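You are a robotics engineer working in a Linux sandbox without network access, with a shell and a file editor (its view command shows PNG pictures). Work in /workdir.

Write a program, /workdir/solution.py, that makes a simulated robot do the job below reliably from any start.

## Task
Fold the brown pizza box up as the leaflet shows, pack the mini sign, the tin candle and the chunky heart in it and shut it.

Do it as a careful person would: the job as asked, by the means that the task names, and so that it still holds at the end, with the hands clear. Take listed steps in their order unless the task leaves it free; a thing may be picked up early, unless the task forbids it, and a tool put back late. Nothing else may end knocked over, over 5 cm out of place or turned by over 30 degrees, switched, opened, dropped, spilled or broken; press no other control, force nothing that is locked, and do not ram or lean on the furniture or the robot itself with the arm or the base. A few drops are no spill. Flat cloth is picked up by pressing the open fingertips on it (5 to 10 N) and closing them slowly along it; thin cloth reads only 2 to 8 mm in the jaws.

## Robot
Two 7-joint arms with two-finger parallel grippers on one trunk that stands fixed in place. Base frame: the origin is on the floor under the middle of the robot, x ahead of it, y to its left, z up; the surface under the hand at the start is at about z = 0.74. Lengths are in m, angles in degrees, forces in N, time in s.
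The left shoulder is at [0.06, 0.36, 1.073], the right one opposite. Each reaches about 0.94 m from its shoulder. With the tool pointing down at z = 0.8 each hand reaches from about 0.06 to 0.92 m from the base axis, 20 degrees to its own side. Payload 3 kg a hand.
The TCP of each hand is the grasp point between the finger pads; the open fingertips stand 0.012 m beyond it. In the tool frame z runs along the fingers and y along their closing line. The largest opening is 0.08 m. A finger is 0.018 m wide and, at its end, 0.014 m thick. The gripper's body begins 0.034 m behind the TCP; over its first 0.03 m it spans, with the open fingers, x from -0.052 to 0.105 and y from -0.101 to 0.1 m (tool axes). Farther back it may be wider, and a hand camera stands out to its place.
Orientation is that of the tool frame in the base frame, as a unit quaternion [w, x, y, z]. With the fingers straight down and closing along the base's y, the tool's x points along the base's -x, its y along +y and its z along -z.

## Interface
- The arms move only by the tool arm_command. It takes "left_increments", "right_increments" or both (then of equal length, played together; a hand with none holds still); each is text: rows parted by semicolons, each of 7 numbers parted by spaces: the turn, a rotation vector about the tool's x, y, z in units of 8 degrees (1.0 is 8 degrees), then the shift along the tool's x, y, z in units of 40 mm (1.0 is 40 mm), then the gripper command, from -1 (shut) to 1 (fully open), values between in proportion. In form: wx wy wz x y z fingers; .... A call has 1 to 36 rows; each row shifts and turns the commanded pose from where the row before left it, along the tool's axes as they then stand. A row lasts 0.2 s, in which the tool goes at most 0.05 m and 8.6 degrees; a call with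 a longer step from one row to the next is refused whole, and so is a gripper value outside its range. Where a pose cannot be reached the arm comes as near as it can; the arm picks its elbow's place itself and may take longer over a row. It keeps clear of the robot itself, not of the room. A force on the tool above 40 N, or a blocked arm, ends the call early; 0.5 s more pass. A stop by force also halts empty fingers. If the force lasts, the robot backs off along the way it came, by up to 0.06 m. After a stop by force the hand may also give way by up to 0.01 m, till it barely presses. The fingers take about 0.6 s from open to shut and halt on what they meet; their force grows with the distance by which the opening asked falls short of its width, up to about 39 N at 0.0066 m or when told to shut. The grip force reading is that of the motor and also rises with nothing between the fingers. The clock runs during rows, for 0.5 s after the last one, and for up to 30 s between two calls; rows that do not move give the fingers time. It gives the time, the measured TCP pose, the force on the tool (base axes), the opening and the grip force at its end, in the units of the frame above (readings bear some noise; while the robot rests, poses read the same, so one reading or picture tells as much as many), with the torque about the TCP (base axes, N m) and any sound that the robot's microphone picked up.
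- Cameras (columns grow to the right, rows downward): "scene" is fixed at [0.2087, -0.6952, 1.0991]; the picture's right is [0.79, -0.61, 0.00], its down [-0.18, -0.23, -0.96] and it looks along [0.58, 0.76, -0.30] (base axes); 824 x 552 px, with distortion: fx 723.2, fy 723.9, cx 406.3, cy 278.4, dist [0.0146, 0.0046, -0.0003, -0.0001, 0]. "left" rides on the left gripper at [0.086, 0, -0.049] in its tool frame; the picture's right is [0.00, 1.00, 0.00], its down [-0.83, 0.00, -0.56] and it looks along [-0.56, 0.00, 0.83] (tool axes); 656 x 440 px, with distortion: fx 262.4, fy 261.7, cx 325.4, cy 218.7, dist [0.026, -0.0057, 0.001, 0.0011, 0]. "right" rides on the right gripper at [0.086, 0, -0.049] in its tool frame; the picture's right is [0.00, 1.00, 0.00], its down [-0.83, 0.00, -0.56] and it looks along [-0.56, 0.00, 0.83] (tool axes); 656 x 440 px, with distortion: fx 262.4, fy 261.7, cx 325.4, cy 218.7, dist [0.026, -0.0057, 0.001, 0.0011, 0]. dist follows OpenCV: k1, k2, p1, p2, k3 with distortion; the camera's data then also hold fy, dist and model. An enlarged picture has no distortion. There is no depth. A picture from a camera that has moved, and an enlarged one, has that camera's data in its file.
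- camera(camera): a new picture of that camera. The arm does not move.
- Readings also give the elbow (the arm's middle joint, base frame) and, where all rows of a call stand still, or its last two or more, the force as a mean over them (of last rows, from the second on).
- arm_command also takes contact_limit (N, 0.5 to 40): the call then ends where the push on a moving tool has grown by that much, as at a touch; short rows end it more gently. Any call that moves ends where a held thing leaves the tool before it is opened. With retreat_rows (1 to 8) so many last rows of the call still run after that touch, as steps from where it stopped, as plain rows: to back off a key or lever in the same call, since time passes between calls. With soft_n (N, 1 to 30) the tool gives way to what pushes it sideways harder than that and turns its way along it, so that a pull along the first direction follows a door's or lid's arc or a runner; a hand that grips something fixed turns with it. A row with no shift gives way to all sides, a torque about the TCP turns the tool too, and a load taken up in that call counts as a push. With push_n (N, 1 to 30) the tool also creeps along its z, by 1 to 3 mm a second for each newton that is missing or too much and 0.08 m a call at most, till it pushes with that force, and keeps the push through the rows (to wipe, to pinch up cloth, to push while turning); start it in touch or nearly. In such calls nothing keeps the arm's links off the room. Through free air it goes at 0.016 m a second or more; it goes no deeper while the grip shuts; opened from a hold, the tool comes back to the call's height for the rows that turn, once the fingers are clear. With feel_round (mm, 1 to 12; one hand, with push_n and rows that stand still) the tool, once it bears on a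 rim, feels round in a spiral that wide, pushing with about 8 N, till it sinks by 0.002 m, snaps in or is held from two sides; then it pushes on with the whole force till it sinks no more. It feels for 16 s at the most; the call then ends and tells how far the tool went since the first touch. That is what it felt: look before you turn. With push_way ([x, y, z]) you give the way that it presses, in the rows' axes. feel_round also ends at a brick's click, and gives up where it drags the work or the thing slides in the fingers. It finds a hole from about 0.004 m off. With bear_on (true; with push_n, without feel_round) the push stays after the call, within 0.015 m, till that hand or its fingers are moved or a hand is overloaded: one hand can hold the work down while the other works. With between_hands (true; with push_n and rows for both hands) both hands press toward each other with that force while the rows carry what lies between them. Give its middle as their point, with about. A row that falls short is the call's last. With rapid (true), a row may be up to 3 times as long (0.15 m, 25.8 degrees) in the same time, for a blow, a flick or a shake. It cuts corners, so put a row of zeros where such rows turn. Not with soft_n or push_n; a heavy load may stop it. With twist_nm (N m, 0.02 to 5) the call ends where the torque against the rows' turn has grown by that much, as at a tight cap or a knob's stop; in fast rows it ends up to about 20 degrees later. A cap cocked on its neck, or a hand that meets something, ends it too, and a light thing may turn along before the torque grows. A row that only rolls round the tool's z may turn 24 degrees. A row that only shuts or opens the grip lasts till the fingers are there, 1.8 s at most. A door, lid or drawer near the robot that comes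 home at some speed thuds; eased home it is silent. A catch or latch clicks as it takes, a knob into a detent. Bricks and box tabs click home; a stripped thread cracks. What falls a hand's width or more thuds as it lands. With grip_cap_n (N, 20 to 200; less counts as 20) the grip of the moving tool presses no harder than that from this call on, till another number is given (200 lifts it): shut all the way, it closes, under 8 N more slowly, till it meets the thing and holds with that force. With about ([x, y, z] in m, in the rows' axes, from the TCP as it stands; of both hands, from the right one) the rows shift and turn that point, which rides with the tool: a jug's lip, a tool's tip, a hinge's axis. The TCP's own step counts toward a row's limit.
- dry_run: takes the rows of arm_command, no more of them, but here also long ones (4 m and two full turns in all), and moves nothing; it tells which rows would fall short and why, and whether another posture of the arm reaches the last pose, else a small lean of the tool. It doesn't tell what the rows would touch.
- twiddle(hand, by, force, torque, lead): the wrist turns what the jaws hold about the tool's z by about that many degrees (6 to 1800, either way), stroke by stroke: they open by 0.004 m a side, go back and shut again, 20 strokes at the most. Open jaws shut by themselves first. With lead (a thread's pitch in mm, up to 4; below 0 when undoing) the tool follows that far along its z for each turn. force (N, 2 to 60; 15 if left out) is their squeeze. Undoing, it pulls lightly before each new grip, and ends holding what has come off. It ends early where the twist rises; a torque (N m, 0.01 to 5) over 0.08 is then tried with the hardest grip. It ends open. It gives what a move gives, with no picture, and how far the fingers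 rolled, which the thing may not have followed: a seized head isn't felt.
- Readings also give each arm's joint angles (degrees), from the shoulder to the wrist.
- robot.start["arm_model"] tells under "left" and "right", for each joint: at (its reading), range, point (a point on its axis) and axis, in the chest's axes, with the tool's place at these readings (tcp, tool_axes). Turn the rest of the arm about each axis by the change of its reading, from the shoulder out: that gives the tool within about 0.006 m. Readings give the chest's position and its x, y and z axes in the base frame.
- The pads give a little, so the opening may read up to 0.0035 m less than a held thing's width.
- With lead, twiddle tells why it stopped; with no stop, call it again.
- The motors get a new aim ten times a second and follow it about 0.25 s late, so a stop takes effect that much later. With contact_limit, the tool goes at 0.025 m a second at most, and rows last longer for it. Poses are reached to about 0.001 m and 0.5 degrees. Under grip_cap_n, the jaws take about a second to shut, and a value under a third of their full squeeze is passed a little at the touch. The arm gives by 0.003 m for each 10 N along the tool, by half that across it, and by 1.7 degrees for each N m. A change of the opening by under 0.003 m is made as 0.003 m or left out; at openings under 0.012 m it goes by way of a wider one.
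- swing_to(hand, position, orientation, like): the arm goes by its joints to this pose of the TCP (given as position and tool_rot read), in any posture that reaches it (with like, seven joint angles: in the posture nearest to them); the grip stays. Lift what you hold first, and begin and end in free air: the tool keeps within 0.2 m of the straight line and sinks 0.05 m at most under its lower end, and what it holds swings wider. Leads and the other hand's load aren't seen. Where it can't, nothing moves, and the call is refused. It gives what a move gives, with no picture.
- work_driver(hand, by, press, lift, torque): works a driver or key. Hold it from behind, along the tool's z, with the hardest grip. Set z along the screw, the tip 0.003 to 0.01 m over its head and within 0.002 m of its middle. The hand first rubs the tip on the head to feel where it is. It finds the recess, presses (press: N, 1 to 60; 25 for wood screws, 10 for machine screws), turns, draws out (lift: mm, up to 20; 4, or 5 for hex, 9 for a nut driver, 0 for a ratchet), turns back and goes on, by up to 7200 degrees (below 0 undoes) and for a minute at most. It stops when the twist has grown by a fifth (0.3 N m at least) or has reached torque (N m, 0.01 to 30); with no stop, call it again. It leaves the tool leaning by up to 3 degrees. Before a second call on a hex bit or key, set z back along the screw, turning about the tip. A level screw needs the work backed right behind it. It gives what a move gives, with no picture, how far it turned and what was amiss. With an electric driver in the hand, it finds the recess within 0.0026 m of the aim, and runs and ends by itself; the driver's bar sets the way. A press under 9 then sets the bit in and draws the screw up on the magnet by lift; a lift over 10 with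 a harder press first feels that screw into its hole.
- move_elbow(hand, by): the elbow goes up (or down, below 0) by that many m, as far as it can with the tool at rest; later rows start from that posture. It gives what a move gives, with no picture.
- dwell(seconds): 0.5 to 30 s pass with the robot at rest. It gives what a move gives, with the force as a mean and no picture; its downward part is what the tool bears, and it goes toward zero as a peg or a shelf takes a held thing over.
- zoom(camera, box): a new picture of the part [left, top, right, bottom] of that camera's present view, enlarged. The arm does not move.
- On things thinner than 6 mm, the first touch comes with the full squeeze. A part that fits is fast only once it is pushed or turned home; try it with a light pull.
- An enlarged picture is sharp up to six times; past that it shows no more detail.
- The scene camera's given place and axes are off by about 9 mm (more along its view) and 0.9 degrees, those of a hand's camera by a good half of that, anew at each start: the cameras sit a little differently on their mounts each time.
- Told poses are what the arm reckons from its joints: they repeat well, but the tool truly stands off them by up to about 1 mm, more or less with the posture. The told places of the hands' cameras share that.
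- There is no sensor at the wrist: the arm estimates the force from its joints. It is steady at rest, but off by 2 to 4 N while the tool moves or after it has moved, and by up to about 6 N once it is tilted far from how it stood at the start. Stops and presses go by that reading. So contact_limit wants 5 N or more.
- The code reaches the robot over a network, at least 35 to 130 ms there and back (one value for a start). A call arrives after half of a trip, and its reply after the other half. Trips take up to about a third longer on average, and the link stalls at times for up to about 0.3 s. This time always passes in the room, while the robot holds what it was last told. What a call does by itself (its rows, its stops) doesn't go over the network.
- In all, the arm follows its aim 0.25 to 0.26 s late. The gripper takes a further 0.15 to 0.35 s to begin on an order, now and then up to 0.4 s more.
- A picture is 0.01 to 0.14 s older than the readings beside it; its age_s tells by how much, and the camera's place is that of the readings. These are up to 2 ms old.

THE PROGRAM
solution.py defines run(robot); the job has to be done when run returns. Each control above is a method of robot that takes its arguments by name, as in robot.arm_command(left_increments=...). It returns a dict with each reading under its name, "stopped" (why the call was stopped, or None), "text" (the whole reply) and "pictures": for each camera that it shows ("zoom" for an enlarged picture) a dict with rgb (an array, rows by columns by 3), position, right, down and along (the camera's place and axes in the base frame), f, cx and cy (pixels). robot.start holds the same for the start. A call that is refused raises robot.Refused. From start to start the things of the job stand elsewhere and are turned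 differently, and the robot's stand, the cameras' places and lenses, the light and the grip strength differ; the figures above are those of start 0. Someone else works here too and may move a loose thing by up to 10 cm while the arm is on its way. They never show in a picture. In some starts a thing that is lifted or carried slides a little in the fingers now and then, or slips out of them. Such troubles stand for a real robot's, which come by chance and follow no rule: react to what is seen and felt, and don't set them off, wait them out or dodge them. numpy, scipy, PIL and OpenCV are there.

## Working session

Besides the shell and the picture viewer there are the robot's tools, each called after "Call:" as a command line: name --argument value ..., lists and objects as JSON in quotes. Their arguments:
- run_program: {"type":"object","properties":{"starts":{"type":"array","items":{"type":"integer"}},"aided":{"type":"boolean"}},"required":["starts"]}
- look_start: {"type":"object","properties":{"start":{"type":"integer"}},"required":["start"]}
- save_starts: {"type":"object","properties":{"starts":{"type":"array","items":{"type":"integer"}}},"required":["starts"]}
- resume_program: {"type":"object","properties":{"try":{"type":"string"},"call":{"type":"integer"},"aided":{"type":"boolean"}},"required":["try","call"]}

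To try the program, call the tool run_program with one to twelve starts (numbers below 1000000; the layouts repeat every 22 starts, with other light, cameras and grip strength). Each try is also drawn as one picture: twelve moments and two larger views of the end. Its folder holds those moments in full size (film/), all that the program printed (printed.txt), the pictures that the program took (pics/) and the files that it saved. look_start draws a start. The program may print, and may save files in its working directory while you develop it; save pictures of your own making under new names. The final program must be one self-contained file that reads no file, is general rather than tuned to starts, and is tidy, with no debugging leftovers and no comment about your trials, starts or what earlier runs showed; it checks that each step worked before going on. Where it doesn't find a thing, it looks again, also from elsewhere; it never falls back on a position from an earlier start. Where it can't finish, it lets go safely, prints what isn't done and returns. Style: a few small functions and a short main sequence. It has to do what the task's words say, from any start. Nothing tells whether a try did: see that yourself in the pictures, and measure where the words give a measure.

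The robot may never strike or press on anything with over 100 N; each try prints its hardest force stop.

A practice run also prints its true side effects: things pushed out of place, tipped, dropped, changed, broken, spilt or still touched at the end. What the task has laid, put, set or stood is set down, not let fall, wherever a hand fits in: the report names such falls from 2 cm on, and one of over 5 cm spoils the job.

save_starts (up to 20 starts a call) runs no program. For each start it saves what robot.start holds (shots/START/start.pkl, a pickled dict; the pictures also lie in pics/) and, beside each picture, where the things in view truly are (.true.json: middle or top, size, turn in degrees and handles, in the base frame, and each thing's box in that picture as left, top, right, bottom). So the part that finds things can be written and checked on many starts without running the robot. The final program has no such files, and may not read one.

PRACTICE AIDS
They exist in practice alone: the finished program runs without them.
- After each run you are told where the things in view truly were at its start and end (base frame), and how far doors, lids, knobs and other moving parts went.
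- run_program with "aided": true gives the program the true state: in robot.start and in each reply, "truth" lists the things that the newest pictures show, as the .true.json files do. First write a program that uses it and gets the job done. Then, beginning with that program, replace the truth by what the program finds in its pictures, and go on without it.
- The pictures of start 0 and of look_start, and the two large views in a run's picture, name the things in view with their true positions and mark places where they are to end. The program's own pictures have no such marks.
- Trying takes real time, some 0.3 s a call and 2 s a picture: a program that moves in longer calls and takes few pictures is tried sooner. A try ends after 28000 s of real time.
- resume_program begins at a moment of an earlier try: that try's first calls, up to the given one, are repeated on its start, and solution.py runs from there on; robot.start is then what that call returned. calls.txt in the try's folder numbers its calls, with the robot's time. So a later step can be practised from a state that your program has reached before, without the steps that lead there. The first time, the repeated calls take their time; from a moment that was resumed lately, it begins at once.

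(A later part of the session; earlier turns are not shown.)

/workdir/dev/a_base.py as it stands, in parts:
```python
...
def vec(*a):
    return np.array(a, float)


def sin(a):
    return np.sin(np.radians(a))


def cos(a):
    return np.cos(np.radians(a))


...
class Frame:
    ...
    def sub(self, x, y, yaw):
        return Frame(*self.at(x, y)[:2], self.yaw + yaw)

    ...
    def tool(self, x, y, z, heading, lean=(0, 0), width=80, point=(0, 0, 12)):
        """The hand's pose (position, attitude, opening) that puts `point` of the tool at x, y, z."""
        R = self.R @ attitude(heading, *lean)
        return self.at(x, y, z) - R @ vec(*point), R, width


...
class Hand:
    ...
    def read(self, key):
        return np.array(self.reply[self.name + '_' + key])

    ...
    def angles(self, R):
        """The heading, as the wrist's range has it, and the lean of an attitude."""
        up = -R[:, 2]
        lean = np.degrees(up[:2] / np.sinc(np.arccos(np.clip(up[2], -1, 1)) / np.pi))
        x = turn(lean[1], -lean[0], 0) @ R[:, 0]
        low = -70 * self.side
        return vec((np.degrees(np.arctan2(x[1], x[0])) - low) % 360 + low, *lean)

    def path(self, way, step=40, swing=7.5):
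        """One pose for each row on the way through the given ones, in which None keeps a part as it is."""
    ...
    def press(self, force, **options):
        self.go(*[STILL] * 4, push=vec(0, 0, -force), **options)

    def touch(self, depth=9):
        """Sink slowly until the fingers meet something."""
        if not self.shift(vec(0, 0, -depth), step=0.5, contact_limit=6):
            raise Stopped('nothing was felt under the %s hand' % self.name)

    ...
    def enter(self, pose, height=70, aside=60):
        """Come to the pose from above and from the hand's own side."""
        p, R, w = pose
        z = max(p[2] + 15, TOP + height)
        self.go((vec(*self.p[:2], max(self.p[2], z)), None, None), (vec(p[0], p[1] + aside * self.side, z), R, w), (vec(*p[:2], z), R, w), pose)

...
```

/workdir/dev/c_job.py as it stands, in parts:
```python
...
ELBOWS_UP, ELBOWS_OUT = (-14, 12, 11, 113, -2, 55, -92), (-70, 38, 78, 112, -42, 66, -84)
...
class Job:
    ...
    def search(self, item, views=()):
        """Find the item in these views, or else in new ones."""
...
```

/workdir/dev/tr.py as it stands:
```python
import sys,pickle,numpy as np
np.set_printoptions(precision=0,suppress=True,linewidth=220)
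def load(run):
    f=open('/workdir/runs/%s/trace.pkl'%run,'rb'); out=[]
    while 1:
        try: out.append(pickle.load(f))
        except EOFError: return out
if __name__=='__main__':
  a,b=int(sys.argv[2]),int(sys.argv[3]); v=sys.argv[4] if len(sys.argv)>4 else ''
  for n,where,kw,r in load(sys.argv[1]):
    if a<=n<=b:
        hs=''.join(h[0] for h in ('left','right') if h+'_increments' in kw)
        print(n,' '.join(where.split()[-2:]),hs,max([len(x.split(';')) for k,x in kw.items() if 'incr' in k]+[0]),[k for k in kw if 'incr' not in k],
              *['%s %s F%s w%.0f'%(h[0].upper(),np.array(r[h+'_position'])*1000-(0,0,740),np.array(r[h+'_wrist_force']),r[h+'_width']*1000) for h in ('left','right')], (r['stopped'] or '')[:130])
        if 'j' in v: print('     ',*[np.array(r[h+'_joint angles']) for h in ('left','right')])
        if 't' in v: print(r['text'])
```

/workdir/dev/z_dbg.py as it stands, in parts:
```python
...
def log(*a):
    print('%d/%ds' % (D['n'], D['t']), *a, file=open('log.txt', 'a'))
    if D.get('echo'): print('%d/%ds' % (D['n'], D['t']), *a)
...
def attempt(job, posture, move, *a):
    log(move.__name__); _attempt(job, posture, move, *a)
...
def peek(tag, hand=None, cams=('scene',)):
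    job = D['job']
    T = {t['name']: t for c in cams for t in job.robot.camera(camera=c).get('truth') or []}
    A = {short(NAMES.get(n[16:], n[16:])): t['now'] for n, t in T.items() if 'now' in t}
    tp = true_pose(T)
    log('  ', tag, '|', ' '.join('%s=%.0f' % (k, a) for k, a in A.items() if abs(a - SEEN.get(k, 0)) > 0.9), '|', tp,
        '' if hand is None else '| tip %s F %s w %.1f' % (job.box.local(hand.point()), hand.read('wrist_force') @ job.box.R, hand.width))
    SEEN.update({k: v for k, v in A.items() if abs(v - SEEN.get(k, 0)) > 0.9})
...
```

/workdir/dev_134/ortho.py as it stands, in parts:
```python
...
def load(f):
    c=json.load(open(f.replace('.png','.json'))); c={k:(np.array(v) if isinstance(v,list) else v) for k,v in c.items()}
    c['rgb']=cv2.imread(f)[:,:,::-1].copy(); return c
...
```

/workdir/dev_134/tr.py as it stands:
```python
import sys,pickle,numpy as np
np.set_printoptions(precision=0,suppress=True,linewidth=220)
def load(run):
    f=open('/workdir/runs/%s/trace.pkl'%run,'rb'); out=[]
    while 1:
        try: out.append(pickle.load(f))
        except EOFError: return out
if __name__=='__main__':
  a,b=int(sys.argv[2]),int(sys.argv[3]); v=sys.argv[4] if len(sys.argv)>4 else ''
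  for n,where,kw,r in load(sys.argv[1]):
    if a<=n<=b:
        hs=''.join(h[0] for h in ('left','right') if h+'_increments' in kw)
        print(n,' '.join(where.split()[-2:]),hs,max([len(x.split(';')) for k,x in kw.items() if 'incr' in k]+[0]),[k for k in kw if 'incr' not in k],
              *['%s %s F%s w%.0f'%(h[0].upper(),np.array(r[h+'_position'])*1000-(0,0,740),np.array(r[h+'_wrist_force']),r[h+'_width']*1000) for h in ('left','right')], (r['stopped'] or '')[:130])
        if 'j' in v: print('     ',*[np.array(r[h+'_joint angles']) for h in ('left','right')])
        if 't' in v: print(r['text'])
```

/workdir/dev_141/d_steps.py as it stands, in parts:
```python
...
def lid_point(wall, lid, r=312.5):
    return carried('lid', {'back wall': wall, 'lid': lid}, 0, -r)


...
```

Call:
resume_program --try "154_start22" --call 272 --aided true

```text
start 22: the program ran to its end; ended at 664 s after 34 calls; force stops 0; side effects: none; picture: runs/157_start22/film.png
truly, at the start (base frame, m): brown pizza box middle [0.717, 0.069, 0.741], turned 166.0 degrees; mini sign middle [0.622, -0.329, 0.751], turned 2.0 degrees; brown pizza box inside top [0.717, 0.068, 0.743], turned 166.0 degrees; tin candle middle [0.753, -0.321, 0.756], turned -12.0 degrees; chunky heart middle [0.87, 0.33, 0.75], turned -91.0 degrees; brown pizza box right front ear middle [0.639, 0.211, 0.741], turned to -0.0 degrees (shut 90.0, open 0.0); brown pizza box lid flap middle [0.635, -0.252, 0.741], turned to 0.0 degrees (shut 90.0, open 0.0); brown pizza box front wall middle [0.746, 0.182, 0.741], turned to -0.0 degrees (shut 90.0, open 0.0); brown pizza box wall top middle [0.753, 0.208, 0.741], turned to -0.0 degrees (shut 90.0, open 0.0); brown pizza box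 inner wall middle [0.76, 0.234, 0.741], turned to 0.0 degrees (shut 90.0, open 0.0); brown pizza box right side middle [0.61, 0.097, 0.741], turned to 0.0 degrees (shut 90.0, open 0.0); brown pizza box right lid wing middle [0.563, -0.128, 0.741], turned to 0.0 degrees (shut 90.0, open 0.0); brown pizza box lid middle [0.661, -0.15, 0.741], turned to 0.0 degrees (shut 90.0, open 0.0); brown pizza box left lid wing middle [0.758, -0.178, 0.741], turned to 0.0 degrees (shut 90.0, open 0.0); brown pizza box left front ear middle [0.853, 0.156, 0.741], turned to -0.0 degrees (shut 90.0, open 0.0); brown pizza box right back ear middle [0.582, -0.015, 0.741], turned to 0.0 degrees (shut 90.0, open 0.0)
truly, at the end (base frame, m): brown pizza box middle [0.652, 0.096, 0.741], turned -180.0 degrees; brown pizza box inside top [0.652, 0.095, 0.743], turned -180.0 degrees; tin candle middle [0.761, -0.322, 0.756], turned -13.0 degrees; chunky heart middle [0.87, 0.33, 0.75], turned -91.0 degrees; brown pizza box wall top middle [0.651, 0.185, 0.79], turned to 87.0 degrees (shut 90.0, open 0.0); brown pizza box lid flap middle [0.654, -0.209, 0.808], turned to 83.9 degrees (shut 90.0, open 0.0); brown pizza box front wall middle [0.651, 0.188, 0.766], turned to 89.4 degrees (shut 90.0, open 0.0); brown pizza box inner wall middle [0.651, 0.181, 0.766], turned to 92.2 degrees (shut 90.0, open 0.0); brown pizza box left front ear middle [0.709, 0.185, 0.766], turned to 89.6 degrees (shut 90.0, open 0.0); brown pizza box lid middle [0.654, -0.127, 0.771], turned to -1.7 degrees (shut 90.0, open 0.0); brown pizza box right side middle [0.565, 0.096, 0.766], turned to 89.1 degrees (shut 90.0, open 0.0); brown pizza box left side middle [0.739, 0.097, 0.766], turned to 89.1 degrees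 (shut 90.0, open 0.0); brown pizza box right lid wing middle [0.559, -0.128, 0.785], turned to 49.3 degrees (shut 90.0, open 0.0); brown pizza box left lid wing middle [0.747, -0.126, 0.786], turned to 54.0 degrees (shut 90.0, open 0.0); brown pizza box right back ear middle [0.593, 0.006, 0.766], turned to 86.7 degrees (shut 90.0, open 0.0); brown pizza box left back ear middle [0.712, 0.007, 0.766], turned to 86.5 degrees (shut 90.0, open 0.0)
truly, parts that move: brown pizza box right front ear turns from 90 (shut) to 0 (open) degrees: -0 at the start, -0 to 89.6 on the way, 89.6 at the end; brown pizza box lid flap turns from 90 (shut) to 0 (open) degrees: 0 at the start, 0 to 83.9 on the way, 83.9 at the end; brown pizza box front wall turns from 90 (shut) to 0 (open) degrees: -0 at the start, -0 to 89.4 on the way, 89.4 at the end; brown pizza box wall top turns from 90 (shut) to 0 (open) degrees: -0 at the start, -0 to 87 on the way, 87 at the end; brown pizza box inner wall turns from 90 (shut) to 0 (open) degrees: 0 at the start, 0 to 92.2 on the way, 92.2 at the end; brown pizza box right side turns from 90 (shut) to 0 (open) degrees: 0 at the start, 0 to 89.2 on the way, 89.1 at the end; brown pizza box right lid wing turns from 90 (shut) to 0 (open) degrees: 0 at the start, 0 to 49.3 on the way, 49.3 at the end; brown pizza box lid turns from 90 (shut) to 0 (open) degrees: 0 at the start, -1.7 to 0 on the way, -1.7 at the end
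272/0s rb
279/650s    enter | wt=87 FW=89 iw=92 flap=81 nfe=90 ffe=90 lid=-1 ns=89 fs=89 nw=49 fw=54 nbe=87 fbe=86 | [651.3  96.1   0.7] | tip [  -1.3 -346.8   23.5] F [-0.5  1.3 -1. ] w 0.0
282/651s    at 0.88 |  | [651.5  96.1   0.5] | tip [  -0.5 -341.9   24.6] F [-0.3  1.5 -1.9] w 0.0
285/652s    at 0.75 |  | [651.5  96.1   0.5] | tip [  -0.5 -337.3   24.4] F [-0.1  1.6 -1.6] w 0.0
288/653s    at 0.62 | bw=15 | [651.4  96.    0.5] | tip [  -0.9 -331.7   24.5] F [-0.1  1.6 -1.6] w 0.0
291/654s    at 0.50 |  | [651.4  96.    0.5] | tip [  -1.  -326.5   24.7] F [ 0.6  1.2 -1.5] w 0.0
294/656s    at 0.38 | flap=82 bw=14 | [651.4  96.    0.5] | tip [  -1.1 -321.7   24.7] F [ 1.   0.4 -1.3] w 0.0
297/657s    at 0.25 |  | [651.4  96.    0.5] | tip [  -0.5 -316.9   24.6] F [ 0.3  0.1 -1.3] w 0.0
300/658s    at 0.12 |  | [651.4  96.    0.5] | tip [  -0.7 -311.9   24.8] F [ 0.2  0.6 -1. ] w 0.0
303/659s    at 0.00 | flap=84 | [651.6  96.4   0.3] | tip [  -0.1 -310.2   25.1] F [-0.6 -6.4  0.8] w 0.0
```

```bash
cd /workdir; cat > /tmp/rb.txt <<'E'
def behind_lid(box, wall, lid, x, lap, lean=20):
    p = lid_point(wall, lid, 313) - lap * vec(0, -sin(lean), cos(lean)) if wall + lid < 90 - lean else lid_point(wall, lid, 313 - lap)
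    return box.tool(x, *p[1:], 270, (0, -lean), 0, (-9, 0, 12))
def rb(left, right, box):
    now = box.angles['back wall'] + box.angles['lid']
    def at(total):
        lid = np.interp(total, (now, now + 15, 90, 138), (box.angles['lid'], 5, 5, 53))
        p, R, w = behind_lid(box, total - lid, lid, 0, np.interp(total, (30, 60, 150), (16, 33, 50)), np.interp(total, (30, 60), (28, 20)))
        return p + vec(0, DY, DZ), R, w
    C = ('scene', 'right')
    left.enter(box.tool(0, 86.5, 60, 90, (0, 30), 0, (-9, 0, 12)), 90)
    left.touch(14)
    left.press(20, bear_on=True)
    p, R, w = at(now)
    right.way_out = box.R @ vec(0, -40, 0)
    right.enter((p + right.way_out, R, w), 130)
    right.go((p, R, w), step=8)
    peek('at', right, C)
    A = np.r_[np.arange(now, 138, 3), 138]
    for i in range(0, len(A), 5):
        right.go(*[at(a) for a in A[i:i + 5]]); peek('%.0f' % A[i:i+5][-1], right, C)
    right.go(*[at(a) for a in np.arange(132, 44, -6)]); peek('end', right, C)
def go(job):
    attempt(job, ELBOWS_OUT, rb)
    peek('after', None, ('scene', 'right'))
E
(cat /tmp/rb.txt; echo "DY, DZ = 0, 0") | sh dev/build res 154_start22 272
```

```text
(no output)
```

Call:
resume_program --try "154_start22" --call 272 --aided true

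```text
start 22: the program ran to its end; ended at 677 s after 43 calls; force stops 0; side effects: none; picture: runs/158_start22/film.png
truly, at the start (base frame, m): brown pizza box middle [0.717, 0.069, 0.741], turned 166.0 degrees; mini sign middle [0.622, -0.329, 0.751], turned 2.0 degrees; brown pizza box inside top [0.717, 0.068, 0.743], turned 166.0 degrees; tin candle middle [0.753, -0.321, 0.756], turned -12.0 degrees; chunky heart middle [0.87, 0.33, 0.75], turned -91.0 degrees; brown pizza box right front ear middle [0.639, 0.211, 0.741], turned to -0.0 degrees (shut 90.0, open 0.0); brown pizza box lid flap middle [0.635, -0.252, 0.741], turned to 0.0 degrees (shut 90.0, open 0.0); brown pizza box front wall middle [0.746, 0.182, 0.741], turned to -0.0 degrees (shut 90.0, open 0.0); brown pizza box wall top middle [0.753, 0.208, 0.741], turned to -0.0 degrees (shut 90.0, open 0.0); brown pizza box inner wall middle [0.76, 0.234, 0.741], turned to 0.0 degrees (shut 90.0, open 0.0); brown pizza box right side middle [0.61, 0.097, 0.741], turned to 0.0 degrees (shut 90.0, open 0.0); brown pizza box right lid wing middle [0.563, -0.128, 0.741], turned to 0.0 degrees (shut 90.0, open 0.0); brown pizza box lid middle [0.661, -0.15, 0.741], turned to 0.0 degrees (shut 90.0, open 0.0); brown pizza box left lid wing middle [0.758, -0.178, 0.741], turned to 0.0 degrees (shut 90.0, open 0.0); brown pizza box left front ear middle [0.853, 0.156, 0.741], turned to -0.0 degrees (shut 90.0, open 0.0); brown pizza box right back ear middle [0.582, -0.015, 0.741], turned to 0.0 degrees (shut 90.0, open 0.0)
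truly, at the end (base frame, m): brown pizza box middle [0.652, 0.096, 0.741], turned -179.0 degrees; brown pizza box inside top [0.652, 0.095, 0.743], turned -179.0 degrees; tin candle middle [0.761, -0.322, 0.756], turned -13.0 degrees; chunky heart middle [0.87, 0.33, 0.75], turned -91.0 degrees; brown pizza box wall top middle [0.651, 0.185, 0.79], turned to 87.0 degrees (shut 90.0, open 0.0); brown pizza box front wall middle [0.651, 0.188, 0.766], turned to 89.4 degrees (shut 90.0, open 0.0); brown pizza box lid flap middle [0.654, -0.106, 0.931], turned to 81.0 degrees (shut 90.0, open 0.0); brown pizza box inner wall middle [0.651, 0.181, 0.766], turned to 92.2 degrees (shut 90.0, open 0.0); brown pizza box lid middle [0.654, -0.078, 0.844], turned to 24.9 degrees (shut 90.0, open 0.0); brown pizza box right lid wing middle [0.559, -0.069, 0.854], turned to 46.7 degrees (shut 90.0, open 0.0); brown pizza box left lid wing middle [0.749, -0.067, 0.854], turned to 47.0 degrees (shut 90.0, open 0.0); brown pizza box right side middle [0.565, 0.096, 0.766], turned to 89.0 degrees (shut 90.0, open 0.0); brown pizza box left side middle [0.739, 0.097, 0.766], turned to 89.0 degrees (shut 90.0, open 0.0); brown pizza box back wall middle [0.653, -0.015, 0.755], turned to 35.0 degrees (shut 90.0, open 0.0); brown pizza box right back ear middle [0.593, 0.006, 0.766], turned to 86.7 degrees (shut 90.0, open 0.0); brown pizza box left back ear middle [0.713, 0.007, 0.766], turned to 86.5 degrees (shut 90.0, open 0.0)
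truly, parts that move: brown pizza box right front ear turns from 90 (shut) to 0 (open) degrees: -0 at the start, -0 to 89.6 on the way, 89.6 at the end; brown pizza box lid flap turns from 90 (shut) to 0 (open) degrees: 0 at the start, 0 to 81 on the way, 81 at the end; brown pizza box front wall turns from 90 (shut) to 0 (open) degrees: -0 at the start, -0 to 90 on the way, 89.4 at the end; brown pizza box wall top turns from 90 (shut) to 0 (open) degrees: -0 at the start, -0 to 87 on the way, 87 at the end; brown pizza box inner wall turns from 90 (shut) to 0 (open) degrees: 0 at the start, 0 to 92.2 on the way, 92.2 at the end; brown pizza box right side turns from 90 (shut) to 0 (open) degrees: 0 at the start, 0 to 89.2 on the way, 89 at the end; brown pizza box right lid wing turns from 90 (shut) to 0 (open) degrees: 0 at the start, 0 to 49.3 on the way, 46.7 at the end; brown pizza box lid turns from 90 (shut) to 0 (open) degrees: 0 at the start, -1.1 to 55.2 on the way, 24.9 at the end
272/0s rb
280/652s    at | wt=87 flap=81 FW=89 iw=92 nfe=90 ffe=90 lid=-1 nw=49 fw=54 ns=89 fs=89 bw=16 nbe=87 fbe=86 | [651.4  96.4   0.3] | tip [  -0.5 -306.2   39.4] F [ 0.2 -2.7  0.3] w 0.0
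283/654s    27 | lid=1 bw=25 | [651.4  96.4   0.3] | tip [  -0.4 -291.9   78.4] F [-0.2  1.1 -0.7] w 0.0
286/656s    42 | lid=8 bw=34 | [651.8  96.4   0.5] | tip [   0.3 -262.6  123. ] F [-2.3 -8.3  5.7] w 0.0
289/657s    57 | lid=42 bw=21 | [651.8  96.6   0.5] | tip [   0.1 -216.9  153.7] F [-1.1 -3.   3.7] w 0.0
292/659s    72 | lid=35 bw=43 | [651.8  96.6   0.5] | tip [  -0.5 -164.2  173.4] F [ 1.  -0.7 -0.2] w 0.0
295/661s    87 | lid=41 bw=53 | [651.8  96.6   0.5] | tip [  -0.6 -116.4  181.7] F [-0.8 -0.5 -0.7] w 0.0
298/663s    102 | lid=44 bw=64 fbe=88 | [652.2  96.4   0.5] | tip [ -0.5 -78.9 177.9] F [-0.1 -1.  -0.1] w 0.0
301/665s    117 | lid=48 bw=72 nbe=88 | [652.2  96.4   0.5] | tip [ -0.6 -48.1 164.1] F [ 0.3 -0.4  0.2] w 0.0
304/667s    132 | lid=52 bw=80 fbe=89 | [652.2  96.4   0.5] | tip [ -0.2 -21.5 143.4] F [0.3 0.3 0.6] w 0.0
307/669s    138 | lid=55 nw=47 fw=48 bw=83 | [652.2  96.4   0.5] | tip [ -0.1 -11.7 134.7] F [-0.5  1.8  3.2] w 0.0
310/673s    end | lid=25 bw=35 nbe=87 fbe=86 | [652.2  96.2   0.6] | tip [  -0.7 -241.7  135.2] F [-1.1  1.8  0.2] w 0.0
315/677s    after |  | [652.2  96.4   0.5]
```

```bash
cd /workdir; python3 - <<'E'
s=open('/tmp/rb.txt').read()
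s=s.replace("np.interp(total, (30, 60, 150), (16, 33, 50)), np.interp(total, (30, 60), (28, 20))","np.interp(total, (15, 58, 75, 150), (19, 14, 30, 50)), 28")
open('/tmp/rb.txt','w').write(s)
E
(cat /tmp/rb.txt; echo "DY, DZ = 2, -5") | sh dev/build res 154_start22 272
```

```text
(no output)
```

Call:
resume_program --try "154_start22" --call 272 --aided true

```text
start 22: the program ran to its end; ended at 677 s after 43 calls; force stops 0; side effects: none; picture: runs/159_start22/film.png
truly, at the start (base frame, m): brown pizza box middle [0.717, 0.069, 0.741], turned 166.0 degrees; mini sign middle [0.622, -0.329, 0.751], turned 2.0 degrees; brown pizza box inside top [0.717, 0.068, 0.743], turned 166.0 degrees; tin candle middle [0.753, -0.321, 0.756], turned -12.0 degrees; chunky heart middle [0.87, 0.33, 0.75], turned -91.0 degrees; brown pizza box right front ear middle [0.639, 0.211, 0.741], turned to -0.0 degrees (shut 90.0, open 0.0); brown pizza box lid flap middle [0.635, -0.252, 0.741], turned to 0.0 degrees (shut 90.0, open 0.0); brown pizza box front wall middle [0.746, 0.182, 0.741], turned to -0.0 degrees (shut 90.0, open 0.0); brown pizza box wall top middle [0.753, 0.208, 0.741], turned to -0.0 degrees (shut 90.0, open 0.0); brown pizza box inner wall middle [0.76, 0.234, 0.741], turned to 0.0 degrees (shut 90.0, open 0.0); brown pizza box right side middle [0.61, 0.097, 0.741], turned to 0.0 degrees (shut 90.0, open 0.0); brown pizza box right lid wing middle [0.563, -0.128, 0.741], turned to 0.0 degrees (shut 90.0, open 0.0); brown pizza box lid middle [0.661, -0.15, 0.741], turned to 0.0 degrees (shut 90.0, open 0.0); brown pizza box left lid wing middle [0.758, -0.178, 0.741], turned to 0.0 degrees (shut 90.0, open 0.0); brown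 pizza box left front ear middle [0.853, 0.156, 0.741], turned to -0.0 degrees (shut 90.0, open 0.0); brown pizza box right back ear middle [0.582, -0.015, 0.741], turned to 0.0 degrees (shut 90.0, open 0.0)
truly, at the end (base frame, m): brown pizza box middle [0.652, 0.096, 0.741], turned -180.0 degrees; brown pizza box inside top [0.652, 0.094, 0.743], turned -180.0 degrees; tin candle middle [0.761, -0.322, 0.756], turned -13.0 degrees; chunky heart middle [0.87, 0.33, 0.75], turned -91.0 degrees; brown pizza box wall top middle [0.651, 0.185, 0.79], turned to 86.8 degrees (shut 90.0, open 0.0); brown pizza box front wall middle [0.651, 0.188, 0.766], turned to 89.4 degrees (shut 90.0, open 0.0); brown pizza box inner wall middle [0.651, 0.181, 0.766], turned to 92.3 degrees (shut 90.0, open 0.0); brown pizza box lid flap middle [0.653, -0.094, 0.939], turned to 82.3 degrees (shut 90.0, open 0.0); brown pizza box lid middle [0.653, -0.07, 0.851], turned to 20.0 degrees (shut 90.0, open 0.0); brown pizza box right side middle [0.565, 0.095, 0.766], turned to 89.1 degrees (shut 90.0, open 0.0); brown pizza box right lid wing middle [0.559, -0.06, 0.86], turned to 48.1 degrees (shut 90.0, open 0.0); brown pizza box left side middle [0.739, 0.097, 0.766], turned to 89.1 degrees (shut 90.0, open 0.0); brown pizza box left lid wing middle [0.748, -0.059, 0.86], turned to 48.3 degrees (shut 90.0, open 0.0); brown pizza box right back ear middle [0.593, 0.006, 0.766], turned to 86.7 degrees (shut 90.0, open 0.0); brown pizza box back wall middle [0.653, -0.013, 0.758], turned to 42.7 degrees (shut 90.0, open 0.0); brown pizza box left back ear middle [0.713, 0.007, 0.766], turned to 86.5 degrees (shut 90.0, open 0.0)
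truly, parts that move: brown pizza box right front ear turns from 90 (shut) to 0 (open) degrees: -0 at the start, -0 to 89.6 on the way, 89.6 at the end; brown pizza box lid flap turns from 90 (shut) to 0 (open) degrees: 0 at the start, 0 to 82.3 on the way, 82.3 at the end; brown pizza box front wall turns from 90 (shut) to 0 (open) degrees: -0 at the start, -0 to 90.3 on the way, 89.4 at the end; brown pizza box wall top turns from 90 (shut) to 0 (open) degrees: -0 at the start, -0 to 87 on the way, 86.8 at the end; brown pizza box inner wall turns from 90 (shut) to 0 (open) degrees: 0 at the start, 0 to 92.3 on the way, 92.3 at the end; brown pizza box right side turns from 90 (shut) to 0 (open) degrees: 0 at the start, 0 to 89.2 on the way, 89.1 at the end; brown pizza box right lid wing turns from 90 (shut) to 0 (open) degrees: 0 at the start, 0 to 49.3 on the way, 48.1 at the end; brown pizza box lid turns from 90 (shut) to 0 (open) degrees: 0 at the start, -1.1 to 48.3 on the way, 20 at the end
272/0s rb
280/652s    at | wt=87 FW=89 flap=82 iw=92 nfe=90 ffe=90 lid=-1 nw=49 fw=54 ns=89 fs=89 bw=16 nbe=87 fbe=86 | [651.4  96.4   0.3] | tip [  -0.5 -304.3   32.1] F [ 0.4 -2.4  0.1] w 0.0
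283/654s    27 | lid=1 bw=25 | [651.4  96.4   0.3] | tip [  -0.4 -289.3   70.9] F [-0.4  0.8 -0.4] w 0.0
286/656s    42 | lid=5 bw=36 | [651.6  96.4   0.3] | tip [  -0.5 -259.8  120.9] F [ 0.2 -0.6 -0.5] w 0.0
289/658s    57 | lid=8 bw=48 | [651.6  96.4   0.3] | tip [  -0.7 -217.4  160.9] F [-0.9  0.4 -0.9] w 0.0
292/660s    72 | lid=10 bw=61 | [651.6  96.4   0.3] | tip [  -0.9 -164.3  175.1] F [ 0.8 -0.5 -0.2] w 0.0
295/661s    87 | bw=78 nbe=89 fbe=89 | [651.8  96.4   0.5] | tip [  -0.9 -114.3  179.9] F [-0.6  0.  -0.2] w 0.0
298/663s    102 | bw=90 nbe=90 fbe=90 | [651.8  96.4   0.5] | tip [ -0.4 -76.5 174.6] F [ 0.2 -0.5  0.5] w 0.0
301/665s    117 | lid=26 | [651.8  96.4   0.5] | tip [ -0.8 -43.9 159.9] F [ 1.  -0.6  0.7] w 0.0
304/667s    132 | lid=42 | [652.2  96.4   0.5] | tip [ -0.4 -17.3 137.6] F [ 0.6 -0.1  0.9] w 0.0
307/669s    138 | lid=48 nw=48 fw=48 | [652.2  96.4   0.5] | tip [ -0.3  -8.7 127.6] F [-1.   2.2  1.9] w 0.0
310/673s    end | lid=20 bw=43 nbe=87 fbe=87 | [652.2  96.    0.6] | tip [  -0.5 -242.5  139.6] F [-1.5  1.9  0.9] w 0.0
315/677s    after |  | [652.2  96.2   0.6]
```

```bash
cd /workdir; (cat /tmp/rb.txt; echo "DY, DZ = -2, 6") | sh dev/build res 154_start22 272
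```

```text
(no output)
```

Call:
resume_program --try "154_start22" --call 272 --aided true

```text
start 22: the program ran to its end; ended at 678 s after 43 calls; force stops 0; side effects: none; picture: runs/160_start22/film.png
truly, at the start (base frame, m): brown pizza box middle [0.717, 0.069, 0.741], turned 166.0 degrees; mini sign middle [0.622, -0.329, 0.751], turned 2.0 degrees; brown pizza box inside top [0.717, 0.068, 0.743], turned 166.0 degrees; tin candle middle [0.753, -0.321, 0.756], turned -12.0 degrees; chunky heart middle [0.87, 0.33, 0.75], turned -91.0 degrees; brown pizza box right front ear middle [0.639, 0.211, 0.741], turned to -0.0 degrees (shut 90.0, open 0.0); brown pizza box lid flap middle [0.635, -0.252, 0.741], turned to 0.0 degrees (shut 90.0, open 0.0); brown pizza box front wall middle [0.746, 0.182, 0.741], turned to -0.0 degrees (shut 90.0, open 0.0); brown pizza box wall top middle [0.753, 0.208, 0.741], turned to -0.0 degrees (shut 90.0, open 0.0); brown pizza box inner wall middle [0.76, 0.234, 0.741], turned to 0.0 degrees (shut 90.0, open 0.0); brown pizza box right side middle [0.61, 0.097, 0.741], turned to 0.0 degrees (shut 90.0, open 0.0); brown pizza box right lid wing middle [0.563, -0.128, 0.741], turned to 0.0 degrees (shut 90.0, open 0.0); brown pizza box lid middle [0.661, -0.15, 0.741], turned to 0.0 degrees (shut 90.0, open 0.0); brown pizza box left lid wing middle [0.758, -0.178, 0.741], turned to 0.0 degrees (shut 90.0, open 0.0); brown pizza box left front ear middle [0.853, 0.156, 0.741], turned to -0.0 degrees (shut 90.0, open 0.0); brown pizza box right back ear middle [0.582, -0.015, 0.741], turned to 0.0 degrees (shut 90.0, open 0.0)
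truly, at the end (base frame, m): brown pizza box middle [0.653, 0.096, 0.741], turned -180.0 degrees; brown pizza box inside top [0.653, 0.094, 0.743], turned -180.0 degrees; tin candle middle [0.761, -0.322, 0.756], turned -13.0 degrees; chunky heart middle [0.87, 0.33, 0.75], turned -91.0 degrees; brown pizza box wall top middle [0.652, 0.185, 0.79], turned to 86.9 degrees (shut 90.0, open 0.0); brown pizza box front wall middle [0.652, 0.188, 0.766], turned to 89.4 degrees (shut 90.0, open 0.0); brown pizza box inner wall middle [0.652, 0.181, 0.766], turned to 92.3 degrees (shut 90.0, open 0.0); brown pizza box lid flap middle [0.654, -0.105, 0.935], turned to 81.0 degrees (shut 90.0, open 0.0); brown pizza box lid middle [0.654, -0.076, 0.848], turned to 17.3 degrees (shut 90.0, open 0.0); brown pizza box right side middle [0.566, 0.095, 0.766], turned to 89.1 degrees (shut 90.0, open 0.0); brown pizza box right lid wing middle [0.56, -0.066, 0.858], turned to 49.3 degrees (shut 90.0, open 0.0); brown pizza box left side middle [0.74, 0.097, 0.766], turned to 89.1 degrees (shut 90.0, open 0.0); brown pizza box left lid wing middle [0.747, -0.064, 0.858], turned to 54.0 degrees (shut 90.0, open 0.0); brown pizza box right back ear middle [0.594, 0.006, 0.766], turned to 86.7 degrees (shut 90.0, open 0.0); brown pizza box left back ear middle [0.713, 0.007, 0.766], turned to 86.5 degrees (shut 90.0, open 0.0); brown pizza box back wall middle [0.654, -0.014, 0.758], turned to 41.8 degrees (shut 90.0, open 0.0)
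truly, parts that move: brown pizza box right front ear turns from 90 (shut) to 0 (open) degrees: -0 at the start, -0 to 89.6 on the way, 89.6 at the end; brown pizza box lid flap turns from 90 (shut) to 0 (open) degrees: 0 at the start, 0 to 81 on the way, 81 at the end; brown pizza box front wall turns from 90 (shut) to 0 (open) degrees: -0 at the start, -0 to 90.5 on the way, 89.4 at the end; brown pizza box wall top turns from 90 (shut) to 0 (open) degrees: -0 at the start, -0 to 87 on the way, 86.9 at the end; brown pizza box inner wall turns from 90 (shut) to 0 (open) degrees: 0 at the start, 0 to 92.3 on the way, 92.3 at the end; brown pizza box right side turns from 90 (shut) to 0 (open) degrees: 0 at the start, 0 to 89.2 on the way, 89.1 at the end; brown pizza box right lid wing turns from 90 (shut) to 0 (open) degrees: 0 at the start, 0 to 49.3 on the way, 49.3 at the end; brown pizza box lid turns from 90 (shut) to 0 (open) degrees: 0 at the start, -1.1 to 43.7 on the way, 17.3 at the end
272/0s rb
280/651s    at | wt=87 flap=81 FW=90 iw=92 nfe=90 ffe=90 lid=-1 nw=49 fw=54 ns=89 fs=89 bw=16 nbe=87 fbe=86 | [651.4  96.4   0.3] | tip [  -0.7 -307.9   43.2] F [-0.4 -4.6  0.8] w 0.0
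283/653s    27 | lid=1 bw=25 | [651.6  96.4   0.3] | tip [  -1.1 -293.1   82.4] F [ 1.   0.7 -0.7] w 0.0
286/656s    42 | lid=5 bw=37 | [651.6  96.4   0.3] | tip [  -0.2 -263.   131.7] F [0.5 0.3 0.4] w 0.0
289/658s    57 | FW=90 lid=8 bw=48 | [651.8  96.4   0.5] | tip [  -0.8 -221.5  172.3] F [-0.7  0.9  0. ] w 0.0
292/660s    72 | lid=10 bw=60 | [652.4  96.4   0.3] | tip [  -0.5 -168.8  185.6] F [-0.4  0.4 -0.6] w 0.0
295/662s    87 | bw=76 nbe=88 fbe=88 | [652.6  96.2   0.5] | tip [   0.2 -118.8  190.3] F [ 0.8 -0.  -0.3] w 0.0
298/664s    102 | FW=89 bw=88 nbe=90 fbe=90 | [652.6  96.    0.5] | tip [ -0.2 -80.2 185.2] F [ 1.5 -1.1  0.7] w 0.0
301/666s    117 | lid=22 bw=90 | [652.6  96.    0.5] | tip [  0.1 -48.2 170.4] F [-0.  -0.7 -0.2] w 0.0
304/668s    132 | lid=37 | [652.6  96.    0.5] | tip [  0.2 -22.2 148.6] F [ 0.2 -0.1  0.9] w 0.0
307/669s    138 | lid=44 | [652.6  96.    0.5] | tip [ -0.3 -13.2 137.7] F [ 0.3 -0.2  0.5] w 0.0
310/673s    end | lid=17 bw=42 nbe=87 fbe=87 | [652.8  96.    0.6] | tip [   0.  -246.3  150.5] F [-0.4  1.7  0.1] w 0.0
315/677s    after |  | [652.6  96.    0.5]
```

```bash
cd /workdir; python3 dev/tr.py 154_start22 41 45; python3 dev/tr.py 154_start27 25 29; echo; python3 dev/tr.py 154_start31 219 236;  python3 dev/tr.py 154_start35 236 246; python3 dev/tr.py 154_start24 168 178; grep -h -B1 -A3 fold_flap runs/154_start3[157]/log.txt | cut -c1-200
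```

```text
41 align:1390 stand_back:693 lr 8 [] L [660. 430. 272.] F[-0. -1. -0.] w80 R [ 659. -369.  272.] F[-1.  0. -2.] w80 
42 enter:260 _g:1548 l 16 [] L [716. 138.  21.] F[-2. -0.  1.] w0 R [ 659. -369.  273.] F[-0. -1. -2.] w80 
43 shift:238 _g:1548 l 18 ['contact_limit'] L [716. 138.  16.] F[-1.  0.  5.] w0 R [ 660. -369.  273.] F[-0. -1. -2.] w80 
44 leave:264 _g:1548 l 6 [] L [715. 137. 130.] F[-1. -1.  0.] w0 R [ 660. -369.  272.] F[-0. -0. -2.] w80 
45 leave:264 _g:1548 r 2 [] L [715. 137. 130.] F[-1. -1.  0.] w0 R [ 660. -369.  272.] F[-0. -0. -2.] w80 
25 align:1390 stand_back:693 lr 22 [] L [659. 430. 272.] F[ 1.  1. -1.] w80 R [ 660. -370.  272.] F[ 0. -1. -0.] w80 
26 enter:260 _g:1548 l 19 [] L [645.  49.  21.] F[-0.  0.  1.] w0 R [ 660. -370.  272.] F[-0. -1.  0.] w80 
27 shift:238 _g:1548 l 18 ['contact_limit'] L [645.  50.  16.] F[0. 1. 6.] w0 R [ 660. -370.  272.] F[-0. -1.  0.] w80 
28 leave:264 _g:1548 l 6 [] L [645.  49. 130.] F[ 0.  1. -2.] w0 R [ 660. -370.  272.] F[-0. -1.  0.] w80 
29 leave:264 _g:1548 r 2 [] L [645.  49. 130.] F[ 0.  1. -2.] w0 R [ 660. -370.  272.] F[-0. -1.  0.] w80 

220 fold:1403 stand_back:693 lr 7 [] L [662. 430. 272.] F[-1. -2.  3.] w80 R [ 661. -371.  271.] F[ 0.  1. -1.] w80 
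221 enter:260 _g:1548 l 17 [] L [547. -50.  21.] F[-0. -2.  2.] w80 R [ 661. -371.  271.] F[-1. -0. -0.] w80 
222 shift:238 _g:1548 l 18 ['contact_limit'] L [547. -50.  18.] F[ 0. -1.  3.] w80 R [ 661. -371.  271.] F[-1. -1.  0.] w80 stopped in row 13 (left hand): the force on the tool changed by as much as was asked; the commanded pose now lies on the row's lin
223 hold:1020 _g:1548 l 4 ['bear_on', 'push_n', 'push_way'] L [547. -50.  17.] F[-0.  0. 29.] w80 R [ 660. -371.  272.] F[-1. -1. -0.] w80 
224 enter:260 _g:1548 r 11 [] L [547. -50.  17.] F[-1.  1. 29.] w80 R [ 571. -239.   18.] F[-0.  0. -1.] w0 
225 bite:1062 _g:1548 r 1 [] L [547. -50.  17.] F[-0.  1. 29.] w80 R [ 570. -240.   17.] F[ 0. -0. -1.] w0 
226 shift:238 _g:1548 r 18 ['contact_limit'] L [547. -50.  17.] F[-0.  1. 29.] w80 R [ 571. -240.   12.] F[ 1. -0.  2.] w0 stopped in row 13 (right hand): the force on the tool changed by as much as was asked; the commanded pose now lies on the row's li
227 shift:238 _g:1548 r 15 ['contact_limit'] L [547. -50.  17.] F[-0.  1. 29.] w80 R [ 570. -236.   13.] F[-0. -1. -1.] w0 stopped in row 14 (right hand): the force on the tool changed by as much as was asked; the commanded pose now lies on the row's li
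228 bite:1066 _g:1548 r 6 ['push_n', 'push_way'] L [547. -50.  17.] F[ 0.  1. 28.] w80 R [ 571. -235.   12.] F[ -4. -15.   6.] w0 
229 lift_edge:1079 _g:1548 r 8 ['push_n', 'push_way'] L [547. -49.  17.] F[-1.  4. 29.] w80 R [ 572. -230.   32.] F[ -1. -14.   1.] w0 
230 leave:264 _g:1548 r 2 [] L [547. -49.  17.] F[-1.  3. 29.] w80 R [ 570. -245.   31.] F[-1.  0. -2.] w0 
231 bite:1062 _g:1548 r 1 [] L [547. -49.  17.] F[-1.  4. 30.] w80 R [ 570. -240.   18.] F[-1. -3.  1.] w0 
232 shift:238 _g:1548 r 18 ['contact_limit'] L [547. -49.  17.] F[ 0.  3. 27.] w80 R [ 571. -240.   12.] F[-1. -0. -1.] w0 stopped in row 17 (right hand): the force on the tool changed by as much as was asked; the commanded pose now lies on the row's li
233 shift:238 _g:1548 r 15 ['contact_limit'] L [547. -49.  17.] F[ 0.  3. 27.] w80 R [ 571. -240.   13.] F[-2. -1. -0.] w0 stopped in row 3 (right hand): the force on the tool changed by as much as was asked; the commanded pose now lies on the row's lin
234 bite:1066 _g:1548 r 6 ['push_n', 'push_way'] L [547. -49.  18.] F[ 0. -1.  4.] w80 R [ 571. -234.   12.] F[-1. -1.  0.] w0 stopped in row 3 (right hand): the force on the tool passed its limit at 40 N (the readings are from after the stop); the commande
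235 leave:264 _g:1548 r 2 [] L [547. -49.  18.] F[ 0. -0.  4.] w80 R [ 571. -259.   12.] F[-1.  2. -1.] w0 
236 leave:264 _g:1548 r 6 [] L [547. -49.  18.] F[-0. -1.  5.] w80 R [ 571. -260.  129.] F[-1.  1. -0.] w0 
236 fold:1403 stand_back:693 lr 6 [] L [663. 428. 274.] F[-1.  0. -0.] w80 R [ 660. -370.  271.] F[-1.  2. -2.] w80 
237 enter:260 _g:1548 l 18 [] L [604. -77.  21.] F[-2.  0. -2.] w80 R [ 661. -370.  271.] F[-1.  1. -2.] w80 
238 shift:238 _g:1548 l 18 ['contact_limit'] L [604. -76.  18.] F[-2.  0. -0.] w80 R [ 661. -370.  271.] F[-2.  1. -2.] w80 stopped in row 13 (left hand): the force on the tool changed by as much as was asked; the commanded pose now lies on the row's lin
239 hold:1020 _g:1548 l 4 ['bear_on', 'push_n', 'push_way'] L [604. -76.  17.] F[-5.  2. 27.] w80 R [ 660. -370.  272.] F[-1.  1. -2.] w80 
240 enter:260 _g:1548 r 11 [] L [604. -76.  17.] F[-5.  2. 28.] w80 R [ 631. -267.   18.] F[-1.  1.  0.] w0 
241 bite:1062 _g:1548 r 1 [] L [604. -76.  17.] F[-5.  2. 28.] w80 R [ 631. -267.   17.] F[-1.  1.  0.] w0 
242 shift:238 _g:1548 r 18 ['contact_limit'] L [604. -76.  17.] F[-5.  3. 28.] w80 R [ 631. -267.   13.] F[-0.  2.  0.] w0 stopped in row 15 (right hand): the force on the tool changed by as much as was asked; the commanded pose now lies on the row's li
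243 shift:238 _g:1548 r 15 ['contact_limit'] L [604. -76.  17.] F[-2.  1.  3.] w80 R [ 630. -264.   13.] F[ 1.  2. -1.] w10 stopped in row 6 (right hand): the force on the tool passed its limit at 40 N (the readings are from after the stop); the commande
244 bite:1066 _g:1548 r 6 ['push_n', 'push_way'] L [604. -76.  18.] F[-1. -0.  0.] w80 R [ 632. -260.   13.] F[-0.  2. -1.] w0 stopped in row 4 (right hand): the force on the tool passed its limit at 40 N (the readings are from after the stop); the commande
245 leave:264 _g:1548 r 2 [] L [604. -76.  18.] F[-0. -0. -0.] w80 R [ 633. -285.   13.] F[-1.  2. -0.] w0 
246 leave:264 _g:1548 r 6 [] L [604. -75.  18.] F[-1.  0.  0.] w80 R [ 632. -285.  130.] F[-1.  4. -1.] w0 
168 enter:260 _g:1548 l 11 [] L [597. 216.  66.] F[-0.  0. -1.] w80 R [ 660. -370.  272.] F[ 1.  1. -1.] w80 
169 shift:238 _g:1548 l 18 ['contact_limit'] L [597. 216.  64.] F[ 0. -0. -1.] w80 R [ 661. -369.  272.] F[ 2.  1. -0.] w80 stopped in row 8 (left hand): the force on the tool changed by as much as was asked; the commanded pose now lies on the row's line
170 hold:1020 _g:1548 l 4 ['bear_on', 'push_n', 'push_way'] L [597. 215.  63.] F[-0. -1. 26.] w79 R [ 660. -369.  273.] F[2. 1. 0.] w80 
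171 enter:260 _g:1548 r 16 [] L [597. 215.  63.] F[-1. -1. 29.] w79 R [720.  46.  36.] F[0. 0. 1.] w0 
172 sweep_ear:1134 _g:1548 r 26 [] L [597. 215.  63.] F[ 0.  2. 29.] w79 R [647.  10.  35.] F[1. 1. 0.] w0 
173 shift:238 _g:1548 r 2 [] L [597. 215.  63.] F[ 0.  1. 29.] w80 R [647.  10. 101.] F[-0.  0.  0.] w0 
174 enter:260 _g:1548 r 9 [] L [597. 215.  63.] F[ 0.  1. 29.] w80 R [475.  43.  36.] F[-0. -0.  0.] w0 
175 sweep_ear:1134 _g:1548 r 26 [] L [597. 215.  63.] F[-0.  2. 29.] w80 R [550.   9.  36.] F[-0. -1.  0.] w0 
176 shift:238 _g:1548 r 2 [] L [597. 215.  63.] F[ 0.  1. 28.] w80 R [549.   9. 101.] F[-1.  0.  0.] w0 
177 leave:264 _g:1548 l 4 [] L [597. 215.  64.] F[ 1. -0. -1.] w80 R [549.   9. 101.] F[ 1. -1.  0.] w0 stopped in row 1 (left hand): the force on the tool passed its limit at 40 N (the readings are from after the stop); the commanded
178 leave:264 _g:1548 r 3 [] L [596. 215.  64.] F[-0. -0. -0.] w80 R [550.   9. 130.] F[ 0. -0. -0.] w0 
219/531s  look [546.7 124.7  -0.1] err [-0.9 -0.9  0.1] nw=39(50)
219/531s fold_flap
228/555s    bite 15 level 0.2 [38.3 24.9  0.2] [14.9 -4.4  6.5]
229/557s    arc 8 [  25.8 -354.4   19.8] [ -0.7 -14.5   0.7]
234/565s   STOP stopped in row 3 (right hand): the force on the tool passed its limit at 40 N (the readings are from after the stop); the commanded pose is now the me 
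240/573s  look [546.1 125.1   0.2] err [-1.3 -1.6 -0.1] flap=6(8)
240/573s fold_flap
249/598s    bite 15 level 0.2 [37.8 24.5  0.3] [14.1 -2.6  5.1]
250/600s    arc 8 [  24.7 -350.9   19.7] [-0.3 -9.8  2.3]
255/609s    bite 15 level 0.4 [36.6 25.6  0.2] [13.6 -4.5  8.3]
--
235/551s  look [602.5  98.    0.5] err [-0.2  0.1 -0.1] nw=50(51)
235/551s fold_flap
244/575s   STOP stopped in row 4 (right hand): the force on the tool passed its limit at 40 N (the readings are from after the stop); the commanded pose is now the me 
250/582s  look [601.7 102.5   0.8] err [ 0.   0.8 -0.2] flap=-0(0)
250/582s fold_flap
259/606s    bite 15 level 0.6 [40.  24.5  0.5] [13.8 -6.1  8.4]
260/609s    arc 8 [  25.4 -356.    20.7] [ -1.8 -12.    1.9]
265/619s    bite 15 level 0.9 [38.9 24.6  0.6] [13.3 -4.3  5.8]
--
208/497s  look [543.8  91.5   0.6] err [-0.6 -0.9  0.3] nw=40(50)
208/497s fold_flap
217/521s    bite 15 level 0.5 [39.  25.4  0.1] [13.  -2.3  9.1]
218/523s    arc 8 [  25.5 -354.8   19.7] [  2.8 -13.3   2.8]
223/535s    bite 15 level 0.6 [37.6 25.3  0.3] [14.5 -0.4  8.4]
```

```bash
cd /workdir; python3 - <<'E'
import glob,sys,collections,re
sys.path.insert(0,'dev'); from tr import load
C=collections.Counter(); n=0
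for d in sorted(glob.glob('runs/1[1-5]*_start*')):
    try: T=load(d[5:])
    except: continue
    if len(T)<150: continue
    n+=1
    L=open(d+'/log.txt').read().splitlines()
    mv=[(int(l.split('/')[0]),l.split()[1]) for l in L if re.fullmatch(r'\S+ \w+',l.strip())]
    for k,w,kw,r in T:
        if 'passed its limit' in (r['stopped'] or ''):
            m=[b for a,b in mv if a<k]
            C[(m[-1] if m else '', re.sub(r':\d+','',' '.join(w.split()[-3:-1])), re.search(r'\((\w+) hand',r['stopped'])[1])]+=1
print(n)
for k,v in C.most_common(): print(v,k)
E
```

```text
44
5 ('roll_front', 'fold roll_front', 'left')
4 ('fold_flap', 'lift_edge bite', 'right')
4 ('raise_back', 'fold raise_back', 'left')
3 ('fold_flap', 'bend bite', 'right')
3 ('fold_far_wing', 'let_go jaws', 'left')
2 ('fold_back_ears', 'fold_back_ears sweep_ear', 'left')
2 ('fold_near_side', 'fold_near_side bend', 'left')
2 ('square_up', 'fold align', 'left')
2 ('tuck_wings', 'shut_lid fold', 'left')
1 ('roll_front', 'roll_front lock_front', 'left')
1 ('fold_near_wing', 'fold_near_wing bend', 'left')
1 ('', 'carry pick', 'left')
1 ('slide_tray', 'carry pick', 'left')
1 ('fold_back_ears', 'let_go leave', 'left')
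1 ('fold_flap', 'bite shift', 'right')
```

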